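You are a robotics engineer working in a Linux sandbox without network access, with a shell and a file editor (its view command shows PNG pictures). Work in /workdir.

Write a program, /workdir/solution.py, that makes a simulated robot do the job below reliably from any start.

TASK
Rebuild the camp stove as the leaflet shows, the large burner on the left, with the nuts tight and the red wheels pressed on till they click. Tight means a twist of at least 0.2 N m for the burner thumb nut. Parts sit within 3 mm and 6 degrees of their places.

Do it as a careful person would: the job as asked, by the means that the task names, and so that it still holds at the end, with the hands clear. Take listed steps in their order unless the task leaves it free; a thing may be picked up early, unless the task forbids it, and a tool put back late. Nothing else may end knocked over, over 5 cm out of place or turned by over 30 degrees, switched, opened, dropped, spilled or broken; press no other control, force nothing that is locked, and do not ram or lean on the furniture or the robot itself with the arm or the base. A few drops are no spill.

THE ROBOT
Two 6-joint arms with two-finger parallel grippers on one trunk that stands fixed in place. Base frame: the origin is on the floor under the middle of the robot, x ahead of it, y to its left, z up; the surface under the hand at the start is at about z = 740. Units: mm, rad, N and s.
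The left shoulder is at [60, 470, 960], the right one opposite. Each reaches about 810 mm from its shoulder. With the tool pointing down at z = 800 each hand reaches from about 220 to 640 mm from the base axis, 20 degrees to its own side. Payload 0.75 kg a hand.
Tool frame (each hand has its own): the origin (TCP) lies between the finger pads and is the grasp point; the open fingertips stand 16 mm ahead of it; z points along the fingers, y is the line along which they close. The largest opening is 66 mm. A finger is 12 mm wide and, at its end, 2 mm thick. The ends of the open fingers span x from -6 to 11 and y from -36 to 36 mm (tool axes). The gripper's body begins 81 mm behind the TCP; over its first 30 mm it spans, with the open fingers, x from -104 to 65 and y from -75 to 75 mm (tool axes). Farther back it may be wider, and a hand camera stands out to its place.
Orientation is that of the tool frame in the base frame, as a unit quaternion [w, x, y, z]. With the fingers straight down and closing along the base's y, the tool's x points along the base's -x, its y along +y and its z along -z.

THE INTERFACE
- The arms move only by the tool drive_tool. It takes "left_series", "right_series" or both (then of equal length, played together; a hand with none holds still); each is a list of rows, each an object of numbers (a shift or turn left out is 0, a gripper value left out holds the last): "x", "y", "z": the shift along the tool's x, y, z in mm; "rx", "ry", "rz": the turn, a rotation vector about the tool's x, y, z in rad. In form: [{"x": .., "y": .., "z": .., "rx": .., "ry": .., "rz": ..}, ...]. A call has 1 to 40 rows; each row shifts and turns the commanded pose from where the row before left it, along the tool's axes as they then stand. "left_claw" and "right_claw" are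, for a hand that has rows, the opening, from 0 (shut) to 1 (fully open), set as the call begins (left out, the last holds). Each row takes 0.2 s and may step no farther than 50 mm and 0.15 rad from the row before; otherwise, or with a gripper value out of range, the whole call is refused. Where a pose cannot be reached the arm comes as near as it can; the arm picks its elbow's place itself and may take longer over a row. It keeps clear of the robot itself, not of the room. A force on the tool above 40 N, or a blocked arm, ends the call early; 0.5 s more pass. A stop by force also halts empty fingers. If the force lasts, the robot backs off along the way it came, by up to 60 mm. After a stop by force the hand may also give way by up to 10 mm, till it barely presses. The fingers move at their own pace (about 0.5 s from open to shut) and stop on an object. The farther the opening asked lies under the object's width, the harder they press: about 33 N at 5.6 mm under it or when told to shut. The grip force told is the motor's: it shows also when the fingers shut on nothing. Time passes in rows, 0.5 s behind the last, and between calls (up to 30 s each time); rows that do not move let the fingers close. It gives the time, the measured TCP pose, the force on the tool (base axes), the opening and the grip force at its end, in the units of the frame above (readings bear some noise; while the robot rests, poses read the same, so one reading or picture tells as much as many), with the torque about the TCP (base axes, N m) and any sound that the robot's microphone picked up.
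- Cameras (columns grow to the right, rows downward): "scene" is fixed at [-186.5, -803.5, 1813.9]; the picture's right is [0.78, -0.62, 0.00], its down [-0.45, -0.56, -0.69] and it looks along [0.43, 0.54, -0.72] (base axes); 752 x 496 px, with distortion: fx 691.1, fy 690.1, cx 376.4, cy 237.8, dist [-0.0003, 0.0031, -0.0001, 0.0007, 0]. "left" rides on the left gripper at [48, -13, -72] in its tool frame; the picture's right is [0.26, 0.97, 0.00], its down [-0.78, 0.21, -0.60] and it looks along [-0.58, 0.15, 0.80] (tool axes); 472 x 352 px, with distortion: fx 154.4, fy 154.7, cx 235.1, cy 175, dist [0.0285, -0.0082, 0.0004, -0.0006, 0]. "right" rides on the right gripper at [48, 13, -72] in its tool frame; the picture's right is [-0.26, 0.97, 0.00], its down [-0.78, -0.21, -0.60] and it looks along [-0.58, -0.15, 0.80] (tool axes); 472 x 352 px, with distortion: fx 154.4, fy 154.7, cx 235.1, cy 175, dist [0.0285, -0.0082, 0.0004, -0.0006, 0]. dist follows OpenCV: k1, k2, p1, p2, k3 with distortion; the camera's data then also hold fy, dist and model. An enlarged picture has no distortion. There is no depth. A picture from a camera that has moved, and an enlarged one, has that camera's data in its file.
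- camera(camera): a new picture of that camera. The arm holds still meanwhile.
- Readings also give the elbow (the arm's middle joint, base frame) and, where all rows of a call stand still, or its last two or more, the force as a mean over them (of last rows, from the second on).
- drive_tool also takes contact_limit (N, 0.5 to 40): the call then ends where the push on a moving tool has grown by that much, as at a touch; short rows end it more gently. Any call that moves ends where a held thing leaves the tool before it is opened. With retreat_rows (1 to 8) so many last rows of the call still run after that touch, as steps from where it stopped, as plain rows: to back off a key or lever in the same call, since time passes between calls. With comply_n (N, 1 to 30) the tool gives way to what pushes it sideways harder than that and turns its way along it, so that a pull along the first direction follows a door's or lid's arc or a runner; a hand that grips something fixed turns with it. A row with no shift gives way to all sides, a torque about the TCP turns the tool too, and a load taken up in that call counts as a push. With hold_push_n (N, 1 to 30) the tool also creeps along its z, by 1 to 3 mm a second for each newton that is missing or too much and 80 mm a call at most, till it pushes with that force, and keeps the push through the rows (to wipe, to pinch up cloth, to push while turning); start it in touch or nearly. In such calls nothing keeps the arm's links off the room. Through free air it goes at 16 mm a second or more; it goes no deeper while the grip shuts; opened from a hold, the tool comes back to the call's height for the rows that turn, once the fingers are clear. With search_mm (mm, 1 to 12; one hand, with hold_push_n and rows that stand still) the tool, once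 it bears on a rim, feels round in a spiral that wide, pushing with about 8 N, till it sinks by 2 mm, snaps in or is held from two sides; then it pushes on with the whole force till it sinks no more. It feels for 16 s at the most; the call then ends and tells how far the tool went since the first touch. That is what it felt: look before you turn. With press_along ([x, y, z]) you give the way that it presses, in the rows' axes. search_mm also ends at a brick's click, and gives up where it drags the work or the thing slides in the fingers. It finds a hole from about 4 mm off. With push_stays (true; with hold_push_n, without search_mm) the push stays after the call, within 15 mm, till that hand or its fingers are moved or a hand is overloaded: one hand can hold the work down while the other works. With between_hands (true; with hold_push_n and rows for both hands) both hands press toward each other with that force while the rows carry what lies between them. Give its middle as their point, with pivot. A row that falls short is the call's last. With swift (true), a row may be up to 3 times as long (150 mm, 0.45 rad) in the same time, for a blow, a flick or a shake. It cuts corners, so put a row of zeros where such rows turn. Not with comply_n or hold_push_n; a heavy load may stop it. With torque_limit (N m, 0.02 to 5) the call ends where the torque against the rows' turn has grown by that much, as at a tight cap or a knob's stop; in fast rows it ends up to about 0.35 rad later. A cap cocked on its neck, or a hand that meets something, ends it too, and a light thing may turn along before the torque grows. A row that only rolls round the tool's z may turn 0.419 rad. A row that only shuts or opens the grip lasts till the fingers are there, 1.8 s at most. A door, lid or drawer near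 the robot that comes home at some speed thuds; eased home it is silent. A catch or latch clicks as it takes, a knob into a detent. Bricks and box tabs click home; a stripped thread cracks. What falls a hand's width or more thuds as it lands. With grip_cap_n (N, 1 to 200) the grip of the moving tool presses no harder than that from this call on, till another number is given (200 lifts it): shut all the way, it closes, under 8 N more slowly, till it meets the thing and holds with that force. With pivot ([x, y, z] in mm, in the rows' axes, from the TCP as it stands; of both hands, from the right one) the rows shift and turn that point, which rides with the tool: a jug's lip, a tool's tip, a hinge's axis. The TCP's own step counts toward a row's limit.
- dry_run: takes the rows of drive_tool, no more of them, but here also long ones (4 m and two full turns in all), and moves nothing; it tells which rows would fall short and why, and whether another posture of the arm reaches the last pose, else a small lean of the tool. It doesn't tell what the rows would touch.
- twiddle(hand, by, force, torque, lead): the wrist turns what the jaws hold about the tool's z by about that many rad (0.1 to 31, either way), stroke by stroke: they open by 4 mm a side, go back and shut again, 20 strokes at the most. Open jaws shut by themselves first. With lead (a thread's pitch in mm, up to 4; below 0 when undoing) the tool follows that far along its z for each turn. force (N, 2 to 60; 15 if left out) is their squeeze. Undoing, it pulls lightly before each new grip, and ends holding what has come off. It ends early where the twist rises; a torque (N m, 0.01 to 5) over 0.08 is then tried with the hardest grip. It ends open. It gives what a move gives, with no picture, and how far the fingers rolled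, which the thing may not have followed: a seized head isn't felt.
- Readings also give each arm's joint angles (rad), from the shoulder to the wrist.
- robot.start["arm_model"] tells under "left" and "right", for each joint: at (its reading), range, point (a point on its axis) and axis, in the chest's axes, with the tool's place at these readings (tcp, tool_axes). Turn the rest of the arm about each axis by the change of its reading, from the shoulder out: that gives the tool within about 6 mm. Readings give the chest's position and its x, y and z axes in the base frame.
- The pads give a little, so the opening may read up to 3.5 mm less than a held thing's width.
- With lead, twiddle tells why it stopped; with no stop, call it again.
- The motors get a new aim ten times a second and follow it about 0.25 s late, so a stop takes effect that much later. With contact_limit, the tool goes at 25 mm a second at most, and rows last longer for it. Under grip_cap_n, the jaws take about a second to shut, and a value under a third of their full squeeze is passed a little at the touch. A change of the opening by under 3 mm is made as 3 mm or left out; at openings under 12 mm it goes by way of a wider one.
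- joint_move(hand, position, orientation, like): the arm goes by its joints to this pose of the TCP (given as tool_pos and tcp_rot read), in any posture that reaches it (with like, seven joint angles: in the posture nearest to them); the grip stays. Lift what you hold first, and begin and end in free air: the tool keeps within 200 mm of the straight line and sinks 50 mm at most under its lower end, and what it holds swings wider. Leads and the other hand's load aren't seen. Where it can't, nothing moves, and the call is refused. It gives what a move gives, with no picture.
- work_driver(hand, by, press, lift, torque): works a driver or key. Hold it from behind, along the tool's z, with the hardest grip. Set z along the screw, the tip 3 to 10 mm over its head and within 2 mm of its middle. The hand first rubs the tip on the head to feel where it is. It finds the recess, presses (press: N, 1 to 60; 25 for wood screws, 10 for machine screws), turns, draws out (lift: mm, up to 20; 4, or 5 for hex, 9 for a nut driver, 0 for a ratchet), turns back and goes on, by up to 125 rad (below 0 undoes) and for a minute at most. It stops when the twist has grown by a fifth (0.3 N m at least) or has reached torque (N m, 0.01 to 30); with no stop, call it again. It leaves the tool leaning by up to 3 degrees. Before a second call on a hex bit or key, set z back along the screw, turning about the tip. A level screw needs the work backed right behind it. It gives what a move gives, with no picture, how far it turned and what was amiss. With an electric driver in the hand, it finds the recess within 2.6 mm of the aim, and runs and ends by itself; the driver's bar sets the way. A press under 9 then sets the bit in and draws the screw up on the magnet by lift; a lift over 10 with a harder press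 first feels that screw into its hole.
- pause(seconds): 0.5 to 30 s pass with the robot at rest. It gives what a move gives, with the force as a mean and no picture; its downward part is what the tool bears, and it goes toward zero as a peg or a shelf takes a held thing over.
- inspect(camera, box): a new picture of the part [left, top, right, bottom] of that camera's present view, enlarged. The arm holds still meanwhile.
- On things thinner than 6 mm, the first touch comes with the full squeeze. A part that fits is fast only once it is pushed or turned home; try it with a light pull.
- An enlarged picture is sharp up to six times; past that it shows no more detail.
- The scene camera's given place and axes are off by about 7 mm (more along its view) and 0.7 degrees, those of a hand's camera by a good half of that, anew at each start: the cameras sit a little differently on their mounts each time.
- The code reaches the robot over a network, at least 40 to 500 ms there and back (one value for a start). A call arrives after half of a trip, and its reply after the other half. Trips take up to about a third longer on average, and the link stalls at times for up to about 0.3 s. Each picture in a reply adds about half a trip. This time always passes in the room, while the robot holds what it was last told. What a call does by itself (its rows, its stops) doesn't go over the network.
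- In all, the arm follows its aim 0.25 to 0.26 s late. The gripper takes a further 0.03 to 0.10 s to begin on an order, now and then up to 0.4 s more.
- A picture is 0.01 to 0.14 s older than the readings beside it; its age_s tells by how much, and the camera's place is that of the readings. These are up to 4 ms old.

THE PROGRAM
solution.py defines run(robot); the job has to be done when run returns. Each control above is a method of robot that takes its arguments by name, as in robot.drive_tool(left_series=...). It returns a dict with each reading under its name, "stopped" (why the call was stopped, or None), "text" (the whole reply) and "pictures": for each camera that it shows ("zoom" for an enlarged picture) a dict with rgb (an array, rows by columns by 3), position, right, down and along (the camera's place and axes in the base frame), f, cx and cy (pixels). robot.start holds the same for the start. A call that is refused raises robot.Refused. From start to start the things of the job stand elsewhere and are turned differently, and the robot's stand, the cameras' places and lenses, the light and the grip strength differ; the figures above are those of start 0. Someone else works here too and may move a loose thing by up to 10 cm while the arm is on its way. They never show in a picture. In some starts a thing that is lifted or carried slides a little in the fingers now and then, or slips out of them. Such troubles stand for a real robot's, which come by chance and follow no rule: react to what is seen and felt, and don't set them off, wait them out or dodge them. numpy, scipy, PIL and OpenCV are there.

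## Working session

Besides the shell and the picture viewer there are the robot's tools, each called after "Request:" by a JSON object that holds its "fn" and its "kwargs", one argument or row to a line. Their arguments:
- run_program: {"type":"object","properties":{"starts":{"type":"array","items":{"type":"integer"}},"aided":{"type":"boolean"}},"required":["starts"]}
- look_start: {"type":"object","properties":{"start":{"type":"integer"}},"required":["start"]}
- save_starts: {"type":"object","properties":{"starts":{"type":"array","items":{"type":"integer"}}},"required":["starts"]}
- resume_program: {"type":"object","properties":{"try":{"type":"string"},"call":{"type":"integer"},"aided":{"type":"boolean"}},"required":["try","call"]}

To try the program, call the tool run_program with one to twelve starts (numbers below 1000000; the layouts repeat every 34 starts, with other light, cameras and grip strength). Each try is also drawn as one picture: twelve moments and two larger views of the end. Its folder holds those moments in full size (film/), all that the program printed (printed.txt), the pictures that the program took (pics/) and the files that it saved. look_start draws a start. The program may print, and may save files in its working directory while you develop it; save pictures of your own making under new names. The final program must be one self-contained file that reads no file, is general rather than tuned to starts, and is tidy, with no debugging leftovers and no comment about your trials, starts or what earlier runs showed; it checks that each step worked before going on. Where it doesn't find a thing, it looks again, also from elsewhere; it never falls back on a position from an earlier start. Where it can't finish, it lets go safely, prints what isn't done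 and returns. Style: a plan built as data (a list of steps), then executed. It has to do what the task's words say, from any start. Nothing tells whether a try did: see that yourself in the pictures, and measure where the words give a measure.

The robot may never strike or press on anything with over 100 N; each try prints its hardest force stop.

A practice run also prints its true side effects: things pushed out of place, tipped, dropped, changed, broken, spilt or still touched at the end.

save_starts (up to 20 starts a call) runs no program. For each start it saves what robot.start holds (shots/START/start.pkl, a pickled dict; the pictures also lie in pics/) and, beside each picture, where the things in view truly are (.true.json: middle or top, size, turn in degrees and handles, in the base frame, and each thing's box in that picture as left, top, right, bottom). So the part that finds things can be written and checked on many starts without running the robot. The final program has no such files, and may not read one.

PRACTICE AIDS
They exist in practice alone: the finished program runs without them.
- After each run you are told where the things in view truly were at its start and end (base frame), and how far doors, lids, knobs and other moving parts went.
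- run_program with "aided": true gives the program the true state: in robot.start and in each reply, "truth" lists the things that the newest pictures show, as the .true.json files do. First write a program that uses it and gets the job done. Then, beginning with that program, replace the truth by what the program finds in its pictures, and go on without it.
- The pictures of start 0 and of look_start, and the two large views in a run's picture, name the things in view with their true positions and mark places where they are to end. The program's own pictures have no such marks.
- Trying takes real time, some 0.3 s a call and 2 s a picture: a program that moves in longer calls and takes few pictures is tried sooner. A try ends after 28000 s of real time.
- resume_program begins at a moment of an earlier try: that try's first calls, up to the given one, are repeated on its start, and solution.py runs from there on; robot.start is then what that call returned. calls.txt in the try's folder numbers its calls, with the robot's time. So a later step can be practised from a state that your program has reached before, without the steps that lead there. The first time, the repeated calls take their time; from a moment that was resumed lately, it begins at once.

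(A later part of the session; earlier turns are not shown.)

```bash
cd /workdir && ls runs/033_start39 && cat runs/033_start39/say.txt | head -200
```

```text
calls.txt
film
film.png
log.pkl
pics
printed.txt
say.txt
solution.py
[0 0s] STEP find the stove and its parts
[5 7s] stove 0.24 1428 [356.04  43.94 779.24] -1.58
[7 16s] stove 0.26 1126 [ 513.28 -241.89  820.21] -0.01
[9 21s] stove 0.77 1185 [543.3   -7.13 762.47] -1.61
[9 21s] leaflet 0.94 78 [712.57  76.23 742.12] -0.09
[28 61s] fingers left 0.92 [-2.18  1.55 11.69]
[28 61s]   sighting left 0.85 1229 [ 17.12   4.81 -11.66] [0.17]
[28 61s]   sighting left 0.73 1354 [-3.3   2.23 -1.62] [1.04 0.86]
[28 61s]   sighting left 0.73 1061 [ 1.82 -1.75 -0.7 ] [0.68 1.24 1.54]
[28 61s]   sighting left 0.79 1074 [-1.37  0.43  1.27] [0.79 1.51 1.9  1.81]
[28 61s]   sighting left 0.75 1272 [0.01 1.26 1.15] [0.56 1.32 2.14 1.84 1.1 ]
[28 61s]   sighting left 0.79 1352 [-0.24  0.94  0.31] [0.73 1.3  2.41 1.48 1.12 0.62]
[28 61s]   sighting left 0.78 1016 [-0.29 -0.19 -0.34] [0.62 1.27 2.41 1.51 1.17 0.66 0.74]
[48 108s] fingers right 0.91 [-3.47 -2.75  2.16]
[48 108s]   sighting right 0.84 1395 [26.27 11.43  2.87] [0.11]
[48 108s]   sighting right 0.67 1123 [-0.52  0.38 -2.86] [0.84 1.13]
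[48 108s]   sighting right 0.74 1262 [ 0.46 -2.04 -1.15] [0.64 1.09 0.44]
[48 108s]   sighting right 0.73 934 [ 0.31 -0.23 -0.08] [0.56 1.15 0.49 0.58]
[48 108s]   sighting right 0.77 1137 [-0.63 -0.36  0.54] [0.42 1.44 0.5  0.72 0.74]
[48 108s]   sighting right 0.79 1471 [0.65 0.27 0.55] [0.41 1.46 0.79 0.49 0.65 0.81]
[48 108s]   sighting right 0.77 1108 [-0.09 -0.12 -0.18] [0.35 1.54 0.76 0.55 0.58 0.9  0.64]
[60 126s]   sighting right 0.84 659 [ 0.31 -0.18  0.64] [0.34 1.57 0.82 0.56 0.57 0.85 0.64 0.85]
[60 126s]   sighting right 0.86 285 [ 0.17  0.16 -1.28] [0.35 1.58 0.83 0.56 0.58 0.87 0.63 0.84 0.52]
[60 126s]   sighting right 0.85 1027 [ 0.08 -0.09  0.11] [0.36 1.58 0.82 0.59 0.58 0.92 0.63 0.82 0.51 0.47]
[60 126s]   sighting right 0.80 540 [-0.55 -0.32  0.59] [0.37 1.59 0.84 0.59 0.53 0.89 0.64 0.81 0.52 0.45 0.54]
[60 126s]   sighting right 0.85 408 [-0.44 -0.34  1.14] [0.36 1.68 0.88 0.57 0.45 0.87 0.61 0.82 0.54 0.46 0.53 0.6 ]
[73 148s]   sighting left 0.85 541 [-0.11 -1.05  1.23] [0.56 1.3  2.47 1.5  1.14 0.67 0.7  0.8 ]
[73 148s]   sighting left 0.86 1023 [-1.23  0.63  0.46] [0.58 1.27 2.45 1.5  0.81 0.66 0.63 0.88 1.56]
[73 148s]   sighting left 0.90 264 [-0.97  0.6  -0.04] [0.66 1.32 2.43 1.46 0.72 0.65 0.59 0.99 1.36 1.22]
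[73 148s]   sighting left 0.79 556 [-1.46 -0.66  0.73] [0.72 1.36 2.49 1.39 0.63 0.61 0.53 0.95 1.25 1.13 1.24]
[73 148s]   sighting left 0.86 459 [-1.18 -1.03  0.74] [0.71 1.35 2.47 1.45 0.58 0.68 0.51 0.92 1.23 1.12 1.11 1.19]
[73 148s]   part large dish [594.79 239.95 753.36] 0.29 0.77
[73 148s]   part small dish [ 602.11 -230.84  753.97] 0.63 0.78
[73 148s]   part large plate [342.39  21.82 743.97] 0.65 0.81
[73 148s]   part pan support [654.29 437.08 777.82] 5.06 0.73
[73 148s]   part pan support [ 681.96 -386.27  778.89] 5.91 0.72
[73 148s]   part large plain ring [340.9  326.22 748.71] 13.52 0.79
[73 148s]   part red wheel [414.3  481.47 747.78] 0.11 0.82
[73 148s]   part small plate [ 310.66 -253.12  745.31] 1.85 0.74
[73 148s]   part large ribbed ring [483.66 318.21 751.83] 1.18 0.70
[73 148s]   part thumb nut [ 558.74 -400.35  754.81] 1.29 0.78
[73 148s]   part red wheel [ 385.91 -468.21  750.95] 2.25 0.74
[73 148s]   part small plain ring [ 341.61 -403.71  750.29] 15.03 0.70
[73 148s]   part small ribbed ring [ 497.27 -230.33  752.02] 1.38 0.69
[73 148s]   part thumb nut [544.81 482.23 743.76] 1.85 0.73
[73 148s]   part large ribbed ring [494.37 230.77 751.94] 0.68 0.61
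[73 148s]   part small ribbed ring [ 453.6  -310.27  750.85] 5.19 0.60
[73 148s] checkpoint 1
[73 148s] STEP fit the large dish as layer 1
[73 148s]    way cost 4.33 60
[73 148s] fetch large dish left Grasp 0.42 [594.79 239.95 753.36] direct
[75 163s]   close look large dish 0.72 [594.25 240.76 754.56] [-0.53  0.81  1.2 ] 1.20
[78 169s]   down [1.72 0.12 2.84] [-2.1  1.5  6.8]
[79 170s]   down [ 3.3  -1.81  2.86] [-10.7   6.2   4.5]
[80 172s]   down [ 5.16 -2.89  2.56] [-9.5  5.6  7. ]
[81 174s]   gripped 32.30 33.20 [ 6.36 -3.29  2.86]
[85 180s]   in hand 0.65 0.65 0.65 260 [ 1.42 -0.1   2.83 -0.14  0.36 -0.  ] 32.30
[86 180s]   local stove 0.80 209 [-0.31  0.01  0.46 -0.02 -0.03 -0.01]
[88 186s]   down [ 2.16 -3.92 23.7 ] [-7.2  5.2 18.8]
[89 186s]   in hand 0.17 0.48 0.48 225 [-6.52  0.06  3.42  0.17 17.06 -0.01] 31.90
[89 186s] TROUBLE the large dish has tipped in the fingers
[94 192s]   in hand 0.61 0.61 0.61 232 [ 0.23  0.02 -0.64 -0.2  -0.92 -0.  ] 31.90
[98 200s]   down [ 1.   -0.8   1.97] [-1.4  1.9  4.7]
[103 208s]   refound stove 0.77 1401 [-0.15 -0.04  0.09 -0.05  0.05  0.02]
[103 208s]    way cost 4.37 60
[103 208s] fetch large dish left Grasp 0.42 [461.    9.2 793.5] direct
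[105 213s]   close look large dish 0.66 [464.13   7.8  793.84] [ 3.13 -1.4   0.34] 0.67
[108 219s]   down [0.03 0.37 3.23] [-3.5  4.7  5.8]
[109 221s]   down [ 0.28 -0.54  3.14] [-1.1  1.5  8. ]
[110 223s]   down [ 2.88 -4.31  3.19] [-3.8  6.   4.8]
[111 224s]   gripped 31.90 33.20 [ 2.87 -5.24  3.71]
[113 228s] TROUBLE the left arm stopped: stopped in row 4 (left hand): the held thing left the tool; the commanded pose is now the measured one
[120 238s]   refound stove 0.77 1361 [ 0.2  -0.11 -0.07 -0.07  0.04 -0.01]
[122 242s]   local stove 0.77 410 [-0.3   0.33  0.16  0.14 -0.08 -0.01]
[122 242s]   on seat large dish 0.56 [-0.02 -0.06 -6.85 -0.55  0.18  0.01]
[124 245s]   local stove 0.82 332 [-1.21  0.15  0.62  0.24 -0.09 -0.25]
[124 245s]   on seat large dish 0.48 [ 0.01 -0.06 -6.86 -0.56  0.02 -0.  ]
[126 250s]   local stove 0.66 415 [ 0.61 -0.13  0.12  0.15  0.04 -0.05]
[126 250s]   on seat large dish 0.48 [ 0.39 -0.   -7.06  0.11 -0.57  0.01]
[128 254s]   part large dish [466.83   2.53 790.11] 1.51 0.75
[128 254s]    way cost 4.40 60
[128 254s] fetch large dish left Grasp 0.42 [466.83   2.53 790.11] direct
[130 258s]   close look large dish 0.68 [466.32   3.44 794.2 ] [-0.51  0.91  4.09] 0.40
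[133 264s]   down [ 0.88 -0.65  2.81] [ 2.7 -2.9  4.6]
[134 266s]   down [ 3.53 -4.04  3.1 ] [-8.1  9.1  3.9]
[135 267s]   down [ 4.83 -4.97  2.88] [-12.2  13.2   3.7]
[136 269s]   gripped 32.70 33.20 [ 5.9  -5.5   3.09]
[140 274s]   in hand 0.68 0.68 0.68 265 [-0.    0.07  2.9   0.14  0.5  -0.  ] 32.70
[141 274s]   local stove 0.80 239 [-0.21  0.06  0.31  0.2  -0.05  0.  ]
[143 280s]   down [-0.05 -0.38  3.5 ] [ 0.9 -0.6 10.9]
[144 282s]   down [ 0.19 -0.71  3.2 ] [-1.8  1.9 13.3]
[145 284s]   down [ 0.18 -0.72  3.19] [-5.5  5.9 13.5]
[146 284s]   in hand 0.52 0.52 0.52 265 [-1.22  0.13  0.14  0.1   0.75 -0.  ] 32.30
[146 284s]   arrived [-2.09  1.75  2.83]
[150 289s]   local stove 0.76 217 [ 0.09  0.07  0.46  0.04 -0.06 -0.06]
[150 289s]   on seat large dish 0.58 [ 0.65  0.31 -0.04 -0.56  0.78  0.04]
[150 289s] checkpoint 2
[150 289s] STEP fit the small dish as layer 1
[150 289s]    way cost 3.87 60
[150 289s] fetch small dish right Grasp 0.15 [ 602.11 -230.84  753.97] direct
[153 301s]   close look small dish 0.70 [ 602.09 -230.29  754.57] [-0.02  0.55  0.6 ] 1.74
[157 308s]   down [-0.48 -0.38  0.93] [-6.8 -3.   2.9]
[158 310s]   gripped 32.30 33.20 [-0.33 -0.2   0.72]
[162 316s]   in hand 0.65 0.66 0.65 239 [-0.34 -0.03 -0.73  0.12  1.16  0.  ] 32.30
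[163 316s]   local stove 0.84 307 [-0.69  0.38  0.56  0.15  0.17 -0.1 ]
[167 325s]   down [0.73 0.82 1.27] [2.2 2.1 4.2]
[168 325s]   in hand 0.46 0.46 0.46 241 [ 0.05 -0.01 -0.3  -0.05 -0.16  0.  ] 32.30
[168 325s]   arrived [-0.91 -0.57  0.47]
[172 331s]   local stove 0.78 467 [-0.77  0.27  0.73  0.1   0.05 -0.1 ]
[172 331s]   on seat small dish 0.53 [ 0.4  -0.49 -0.33  0.44 -1.43 -0.01]
[172 331s] checkpoint 3
[172 331s] STEP fit the large ribbed ring as layer 2
[172 331s]    way cost 1.70 60
[172 331s]    way cost 1.57 60
[172 331s] fetch large ribbed ring left Grasp 0.42 [494.37 230.77 751.94] direct
[175 343s]   close look large ribbed ring 0.72 [493.08 230.82 753.72] [-1.29  0.05  1.78] 0.52
[178 349s]   down [0.93 0.16 1.45] [0.2 0.2 5.3]
[179 350s]   down [ 4.61 -1.74  1.79] [-5.6  2.4  2.9]
[180 352s]   down [ 6.2 -3.1  1.4] [-8.7  5.4  5.2]
[181 353s]   gripped 53.20 54 [ 6.86 -4.74  1.32]
[185 361s]   in hand 0.70 0.70 0.70 195 [-2.48  0.15  1.97  0.04  0.16 -0.  ] 53.20
[186 361s]   local stove 0.77 214 [-0.45  0.29  0.56  0.01 -0.06 -0.03]
[191 371s]   down [ 0.07 -2.03 13.43] [-6.7  4.5 14.3]
[192 371s]   in hand 0.19 0.21 0.73 124 [-1.23  0.04  0.94 -0.55 40.27  0.32] 53.20
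[192 371s] TROUBLE the large ribbed ring has tipped in the fingers
[197 377s]   in hand 0.78 0.80 0.78 123 [ 0.16  0.    0.74 -0.12 -0.38  0.  ] 53.20
[201 386s]   down [-0.48  0.04 -0.73] [-1.7  1.3  4.1]
[206 396s]   refound stove 0.79 1200 [-0.05  0.18 -0.09 -0.12  0.13 -0.01]
[206 396s]    way cost 1.74 60
[206 396s]    way cost 2.59 60
[206 396s] fetch large ribbed ring left Grasp 0.42 [483.66 318.21 751.83] direct
[208 403s]   close look large ribbed ring 0.58 [483.46 319.27 753.76] [-0.2   1.06  1.93] 0.41
[211 408s]   down [ 3.34 -2.56  1.53] [-6.9  3.5  3.7]
[212 410s]   down [ 6.61 -4.53  1.76] [-7.3  3.3  5.2]
[213 411s]   down [ 6.81 -4.41  1.75] [ 2.3 -1.5  7.5]
[214 413s]   gripped 53.20 54 [ 6.3  -3.15  1.66]
[218 421s]   in hand 0.43 0.68 0.68 202 [-7.78  0.07  1.57  1.13 -0.38 -0.  ] 51.70
[219 421s]   local stove 0.74 261 [ 0.03 -0.04  0.24 -0.02  0.03 -0.02]
[224 431s] TROUBLE the left arm stopped: stopped in row 10 (left hand): the held thing left the tool; the commanded pose is now the measured one
[231 442s]   refound stove 0.77 1241 [-0.78 -0.77 -0.07 -0.16  0.13  0.27]
[233 446s]   local stove 0.72 418 [-0.1   0.26  0.05  0.1  -0.06  0.  ]
[233 446s]   on seat large ribbed ring 0.54 [-0.06 -1.24  1.18 -0.18  0.22 -0.  ]
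[233 446s] checkpoint 4
[233 446s] STEP fit the small ribbed ring as layer 2
[233 446s]    way cost 0.87 60
[233 446s]    way cost 1.19 60
[233 446s] fetch small ribbed ring right Grasp 0.15 [ 497.27 -230.33  752.02] direct
[236 458s]   close look small ribbed ring 0.65 [ 496.94 -229.77  752.89] [-0.32  0.56  0.87] 0.26
[239 463s]   down [0.29 0.22 1.43] [0.8 1.4 4. ]
[240 465s]   down [-0.39  0.43 -0.15] [-0.8  0.7  2.9]
[241 466s]   gripped 40.70 40 [-0.06  0.16 -0.57]
[245 473s]   in hand 0.69 0.69 0.69 187 [ 0.09  0.07 -0.67  0.08  0.23  0.  ] 40.70
[246 473s]   local stove 0.78 379 [-0.28  0.32  0.64  0.13  0.11 -0.1 ]
[248 479s]   down [0.41 0.57 1.38] [2.6 1.  2.3]
[249 480s]   down [0.45 0.93 0.71] [-10.4  -9.6   1.1]
[250 480s]   in hand 0.47 0.48 0.47 188 [ 0.17 -0.02 -0.09 -0.02 -0.47  0.  ] 40.70
[250 480s]   arrived [-1.09 -0.4   0.12]
[254 486s]   local stove 0.80 464 [-0.33 -0.04  0.77  0.07  0.1  -0.04]
[254 486s]   on seat small ribbed ring 0.43 [ 0.51 -0.05 -0.39  1.23  0.69  0.  ]
[254 486s] checkpoint 5
[254 486s] STEP fit the large plain ring as layer 3
[254 486s]    way cost 6.23 60
[254 486s] fetch large plain ring left Grasp 0.42 [340.9  326.22 748.71] direct
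[257 499s]   close look large plain ring 0.69 [339.27 325.39 748.6 ] [-1.63 -0.83 -0.11] 12.05
[260 504s]   down [ 1.03 -0.82  2.63] [-10.5   6.8  15.3]
[262 507s]   gripped 54.30 56 [ 1.09 -1.04  2.71]
[266 516s]   in hand 0.66 0.67 0.66 175 [-3.66  0.14  3.87  0.51 -0.1  -0.  ] 54.30
[267 516s]   local stove 0.71 291 [-0.18  0.15  0.31  0.09 -0.06  0.02]
[271 525s]   down [ 0.26 -1.57  6.46] [ 0.   0.  10.4]
[272 527s]   down [ 1.07 -2.4   5.66] [-24.2  19.8  10.8]
[273 527s]   in hand 0.21 0.57 0.57 157 [-2.74 -0.    1.51 -0.3  12.63 -0.  ] 53.20
[273 527s] TROUBLE the large plain ring has tipped in the fingers
[278 533s]   in hand 0.65 0.66 0.65 161 [-0.3   0.02  0.05 -0.19 -1.21 -0.  ] 53.20
[282 542s]   down [ 0.43 -1.32  3.28] [-0.3  1.1  5.6]
[283 544s]   down [ 3.35 -3.06  3.38] [-7.   7.3  5.7]
[284 545s]   down [ 5.42 -4.4   1.77] [-7.9  7.1  6.3]
[289 554s]   refound stove 0.76 1254 [-0.08  0.12  0.25 -0.08  0.08  0.03]
[289 554s]    way cost 4.81 60
[289 554s] fetch large plain ring left Grasp 0.42 [465.42 125.6  791.5 ] direct
[291 559s]   close look large plain ring 0.68 [468.16 123.12 792.19] [ 2.74 -2.48  0.69] 1.00
[294 564s]   down [ 1.07 -0.61  2.57] [-1.6  0.5  7.1]
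[295 566s]   down [ 3.1  -1.66  2.52] [-6.1  5.7  4.2]
[296 568s]   down [ 4.83 -2.93  2.42] [-8.3  7.3  5.7]
[297 569s]   gripped 53.60 56 [ 6.22 -2.38  2.41]
[301 576s]   in hand 0.66 0.66 0.66 185 [-3.21 -0.25  2.19  0.73 -0.23 -0.  ] 53.60
[302 576s]   local stove 0.72 216 [-0.47  0.33  0.44  0.03 -0.08 -0.01]
[306 584s]   down [-1.39 -1.8   2.75] [-4.   3.1  5.7]
[307 586s]   down [-1.17 -1.99  2.61] [-13.9  13.    4.9]
[308 588s]   down [-0.18 -3.02  2.23] [-20.2  19.3   7.3]
[309 588s]   in hand 0.54 0.55 0.54 185 [-1.   -0.01  0.12 -0.21  0.97  0.  ] 53.20
[309 588s]   arrived [-2.8  -1.2   1.84]
[313 593s]   local stove 0.77 248 [-0.33  0.39  0.39  0.03 -0.03 -0.06]
[313 593s]   on seat large plain ring 0.64 [ 0.69  0.73 -0.25 -1.03  0.12  0.  ]
[313 593s] checkpoint 6
[313 593s] STEP fit the small plain ring as layer 3
[313 593s]    way cost 7.10 60
[313 593s] fetch small plain ring right Grasp -0.30 [ 341.61 -403.71  750.29] direct
[316 603s]   close look small plain ring 0.67 [ 342.28 -403.96  747.39] [ 0.66 -0.26 -2.9 ] 12.99
[319 609s]   down [1.38 1.26 0.19] [0.4 1.2 2.9]
[320 610s]   gripped 39.50 42 [ 0.96  1.29 -0.79]
```

```bash
cd /workdir && wc -l src/*.py && cat src/e_arm.py
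```

```text
    84 src/a_geo.py
   308 src/b_view.py
   127 src/c_things.py
    63 src/d_chain.py
   271 src/e_arm.py
   130 src/f_find.py
   314 src/g_bench.py
   222 src/h_scout.py
   441 src/i_job.py
    39 src/z_run.py
  1999 total


# ---------------------------------------------------------------- moving and looking

class Trouble(Exception):
    """A step did not work out."""


def straight(start, end, pace, swing=0.12):
    """Poses along the straight way from start to end, at most pace (mm) and swing (rad) apart."""
    shift, spin = end[:3, 3] - start[:3, 3], turn_vector(end[:3, :3] @ start[:3, :3].T)
    count = int(np.ceil(max(length(shift) / pace, length(spin) / swing, 1)))
    return [frame(turn(spin * k / count) @ start[:3, :3], start[:3, 3] + shift * k / count)
            for k in range(1, count + 1)]


class Arm:
    """One arm with its hand and camera. Poses are true poses, as far as the calibration goes."""

    CAMERAS = {"left": frame(turn([-0.5439, -0.41837, 1.26417]), [48.3, -12.9, -72.1]),
               "right": frame(turn([-0.44808, -0.58243, 1.75928]), [48.3, 12.9, -72.1])}
    ERROR_SPREAD = np.array([.03, .03, .03, .06, .06, .06, 20, 20, 6, .012, .012, .02, .7, .7, .7, .004, .004, .004])
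    STIFFNESS = np.array([43, 265, 227, 10, 37, 10.4])
    LEAST_MOVE = 1e-3 * np.array([1, 2, 2.5, 2.5, 2.5, 2.5])
    RESOLUTION = np.repeat([0.1, np.radians(0.01)], 3)
    ROLL_FRICTION = 0.035
    FULL_OPENING, DRIFT = 66.0, 2.5

    def __init__(self, robot, side, reading):
        self.robot, self.side = robot, side
        self.shoulder = np.add(robot.start["chest position"], robot.start["arm_model"][side]["point"][1])
        self.told = self.chain = Chain(self.shoulder)
        self.mount = self.CAMERAS[side]
        self.lens = View(robot.start["pictures"][side])
        self.sightings, self.paints, self.sounds = [], [], []
        self.load = self.grasp = None
        self.take(reading)
        self.learnt = np.zeros((2, 6))
        self.command = self.q + self.play(self.q).mean(0)
        self.travel = np.zeros(6)

    def take(self, reply):
        w, x, y, z = reply[f"{self.side}_tcp_rot"]
        self.q = self.told.joints(frame(Rotation.from_quat([x, y, z, w]).as_matrix(), reply[f"{self.side}_tool_pos"]))
        self.opening, self.angles = reply[f"{self.side}_width"], reply[f"{self.side}_joint angles"]
        self.twist = -self.told.tool(self.q)[:3, 2] @ reply[f"{self.side}_torque"] - self.ROLL_FRICTION
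        self.force = np.array(reply[f"{self.side}_wrist_force"])
        if reply.get("heard"):
            self.sounds.append(str(reply["heard"]))
            say('  HEARD', reply["heard"])  #dev

    @property
    def pose(self):
        return self.chain.tool(self.q)

    def heading_to(self, point):
        return float(np.arctan2(*(point - self.shoulder)[1::-1]))

    def drawn_in(self, pose, room=0.0):
        """The pose, moved toward the shoulder as far as is needed to bring it within reach."""
        way = unit((self.shoulder - pose[:3, 3]) * [1, 1, 0])
        for distance in range(0, 400, 10):
            if self.chain.room(shifted(pose, distance * way)) > room:
                return shifted(pose, distance * way)
        return None

    def play(self, q):
        """How far each joint's command has to lead its reading, when the joint turns up and when it turns down."""
        lever = (np.sin(q[1] + Chain.BEND) + np.sin(q[1] + q[2])) / 2
        return self.learnt + 1e-3 * np.array([[1.5, 8 - 20 * lever, 0, 2, 2, 3], [-1.5, -55 * lever, -9, -2, -5, -3]])

    def rows_to(self, command):
        """Rows that lead to this command along a straight line in the joints, in the steps that the drive resolves."""
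        for count in range(1, 200):
            poses = [self.told.tool(q) for q in np.linspace(self.command, command, count + 1)]
            steps = [step_between(a, b) for a, b in zip(poses, poses[1:])]
            if all(length(step[:3]) < 48 and length(step[3:]) < 0.145 for step in steps):
                break
        rows, reached = [], poses[0]
        for pose in poses[1:]:
            step = np.rint(step_between(reached, pose) / self.RESOLUTION) * self.RESOLUTION
            rows.append(dict(zip(("x", "y", "z", "rx", "ry", "rz"), step.tolist())))
            reached = nudged(reached, step)
        self.command = self.told.joints(reached)
        return rows

    def send(self, commands, opening=None, rest=2):
        """Drive through these joint commands, then rest for some rows."""
        rows = [row for command in commands for row in self.rows_to(command)] + [{"x": 0.0}] * rest
        claw = {} if opening is None else {f"{self.side}_claw": float(np.clip(opening / self.FULL_OPENING, 0, 1))}
        for first in range(0, len(rows), 40):
            try:
                reply = self.robot.drive_tool(**{f"{self.side}_series": rows[first:first + 40]}, **claw)
                self.take(reply)
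            except self.robot.Refused as refusal:
                reply = {"stopped": refusal}
            if reply["stopped"]:
                self.command = self.q.copy()
                raise Trouble(f"the {self.side} arm stopped: {reply['stopped']}")
        _KEEP.setdefault('moves', []).append((self.side, _N[0], self.command.copy(), self.q.copy(), self.travel.copy(), self.learnt.copy(), self.load and self.load.kind.name, rest))  #dev

    def commands(self, poses):
        """Joint commands that take the tool through these poses, with the joints' play taken up first."""
        out, before, lead = [], self.q, self.command - self.q
        for pose in poses:
            q = self.chain.joints(pose)
            change, play = q - before, self.play(q)
            if q[2] < 0.25 or q[1] > 1.27 or np.abs(change).max() > 1.5:
                raise Trouble(f"out of the {self.side} arm's reach")
            moving = np.abs(change) > self.LEAST_MOVE / len(poses)
            lead = np.where(moving, np.where(change > 0, play[0], play[1]), lead)
            self.travel = np.where(moving, np.where(self.travel * change > 0, self.travel, 0) + change, self.travel)
            if not out:
                out.append(before + lead)
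            out.append(q + lead)
            before = q
        return [np.minimum(command, [3, 1.22, 3.1, 3, 2.19, 3.04]) for command in out]

    def follow(self, poses, free=True, rest=2, opening=None):
        """Move through the poses; in free air, learn from where the joints come to rest."""
        self.travel = np.zeros(6)
        self.send(self.commands(poses), opening, rest)
        _KEEP.setdefault('free', {})[_N[0]] = free  #dev
        if free and rest:
            miss = self.command - self.q - self.play(self.q)
            went = np.array([self.travel > 0.004, self.travel < -0.004])
            self.learnt += np.clip((miss * went).sum(0), -0.012, 0.012) * np.where(went, 0.3, 0.15)

    def jump(self, pose):
        """Go to a pose in open air by the joints; afterwards the command is exactly known."""
        command = self.chain.joints(pose)
        told = self.told.tool(command)
        x, y, z, w = Rotation.from_matrix(told[:3, :3]).as_quat().tolist()
        try:
            reply = self.robot.joint_move(hand=self.side, position=told[:3, 3].tolist(), orientation=[w, x, y, z],
                                          like=list(self.angles))
        except self.robot.Refused:
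            say('  JUMP REFUSED')  #dev
            return self.go(pose)
        self.take(reply)
        self.command = self.q.copy() if reply["stopped"] else command

    def go(self, *poses, pace=40.0, **options):
        """Move straight to each pose in turn."""
        way = [self.pose]
        for pose in poses:
            way += straight(way[-1], pose, pace)
        self.follow(way[1:], **options)

    def rise(self, height, **options):
        goal = self.drawn_in(shifted(self.pose, height * UP), -0.05)
        self.go(self.pose if goal is None else goal, pace=20, **options)

    def miss(self, goal, point):
        """How far a point on the tool is from where it would be with the tool at the goal."""
        return place(self.pose, point) - place(goal, point)

    def settle(self, goal, point, high, low, sideways=0.8):
        """Come down toward the goal from high to low (mm) in stages, until a point on the tool is right above it."""
        for height in np.linspace(high, low, 4):
            self.go(shifted(goal, height * UP), pace=10)
            _KEEP.setdefault('settle', []).append((_N[0], self.miss(shifted(goal, height * UP), point)))  #dev
            if length(self.miss(goal, point)[:2]) < sideways:
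                break

    def sink(self, goal, point, least, most, touch=np.inf):
        """Come down the last bit to the goal, or until the tool bears on something with touch (N).

        While friction holds the tool up by least to most (mm), it aims lower.
        """
        aimed, lower = goal, 0.0
        for _ in range(3):
            self.go(aimed, pace=5, free=False)
            miss = self.miss(goal, point)
            say('  down', miss, self.force)  #dev
            if not least < miss[2] < most or lower > 3 or self.force[2] > touch:
                break
            lower += 0.8 * miss[2]
            aimed = shifted(goal, [*np.clip(miss[:2], -self.DRIFT, self.DRIFT), -lower])

    def level(self, goal, point, low, high):
        """Go to the goal and correct the height until a point on the tool is from low to high (mm) above its place."""
        aimed, lower = goal, 0.0
        for _ in range(6):
            self.go(aimed, pace=5, free=False)
            miss = self.miss(goal, point)
            if low < miss[2] < high:
                break
            say('  level', miss)  #dev
            lower = lower + 0.5 * miss[2] if lower * miss[2] > 0 else 0.25 * miss[2]
            aimed = shifted(goal, [*np.clip(miss[:2], -self.DRIFT, self.DRIFT), -lower])

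    def bear_down(self, force):
        """Push straight down on what the tool touches by so many more newtons."""
        self.send([self.command - 1e-3 * force * self.chain.jacobian(self.q)[2] / self.STIFFNESS])

    def relax(self):
        """Stay in place and stop pushing."""
        self.send([self.q + self.play(self.q).mean(0)], rest=1)

    def grip(self, opening):
        self.send([], opening, rest=3)

    def look(self, points=None, box=None):
        """A picture from the hand's camera; an enlarged one of the box or round the points, if given."""
        box = box if points is None else self.box_round(points)
        if box is None:
            picture = self.robot.camera(camera=self.side)["pictures"][self.side]
        else:
            picture = self.robot.inspect(camera=self.side, box=box)["pictures"]["zoom"]
        view = View(picture)
        view.q, view.opening = self.told.joints(view.told @ inverse(self.CAMERAS[self.side])), self.opening
        view.call = _N[0]  #dev
        return self.mask(view)

    def mask(self, view):
        """Set the view's pose by the present calibration and blank out the fingers."""
        view.tool = self.chain.tool(view.q)
        view.pose, view.paint = view.tool @ self.mount, np.median(self.paints or [(200, 200, 200)], 0)
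        view.free[:] = 1
        for hull in finger_hulls(view.opening):
            view.cover(place(view.tool, hull), 1.5 * view.f[0] / 154)
        return view

    def box_round(self, points):
        lens = self.lens
        lens.pose = self.pose @ self.mount
        uv = np.clip(lens.project(points), 0, [lens.width - 1, lens.height - 1])
        size = max(np.ptp(uv[:, 0]), np.ptp(uv[:, 1]) * lens.width / lens.height, 78) / lens.width
        if size > 0.7:
            return None
        half = size * np.array([lens.width, lens.height]) / 2
        middle = np.clip((uv.min(0) + uv.max(0)) / 2, half, [lens.width - 1, lens.height - 1] - half)
        return np.rint(np.r_[middle - half, middle + half]).astype(int).tolist()

    def find_fingers(self, views):
        """Find how the camera sits on the hand from views of the fingers at different openings."""
        sights = []
        for view in views:
            bare = copy.copy(view)
            bare.pose, bare.free = self.CAMERAS[self.side], np.ones_like(view.free)
            sights.append((bare, finger_shape(view.opening)))
        found = best_fit([fit(sights, frame(None, [x, y, 0]), [4, 4, 4, .005, .005, .005], 3, np.eye(4))
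                          for x in (-6, 0, 6) for y in (-4, 0, 4)])
        say('fingers', self.side, found.score, found.pose[:3, 3])  #dev
        if found.score > 0.5:
            self.mount = inverse(found.pose) @ self.CAMERAS[self.side]
        return found.score > 0.5

    def add_sighting(self, view, found, stove):
        """Note where the camera truly was, going by a fit of the stove."""
        local = inverse(view.pose) @ found.pose
        rotation, lever = local[:3, :3], np.cross(np.eye(3), local[:3, 3])
        carry = np.block([[rotation, lever @ rotation], [np.zeros((3, 3)), rotation]])
        cov = 6 * carry @ found.cov @ carry.T + np.diag([.5, .5, .5, .002, .002, .002]) ** 2
        self.sightings.append((view.q, stove @ inverse(local), np.linalg.cholesky(np.linalg.inv(cov)).T))

    def calibrate(self):
        """Fit the errors of the readings to the sightings. Gives each sighting's misfit."""
        def misfits(errors):
            chain = Chain(self.shoulder, errors * self.ERROR_SPREAD)
            return np.array([weight @ step_between(seen, chain.tool(q) @ self.mount)
                             for q, seen, weight in self.sightings])

        def softened(errors):
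            miss = misfits(errors)
            return np.r_[(miss / (1 + (miss ** 2).sum(1, keepdims=True) / 25) ** 0.25).ravel(), errors]

        errors = least_squares(softened, self.chain.errors / self.ERROR_SPREAD, method="lm", xtol=1e-4).x
        self.chain = Chain(self.shoulder, errors * self.ERROR_SPREAD)
        return np.linalg.norm(misfits(errors), axis=1)
```

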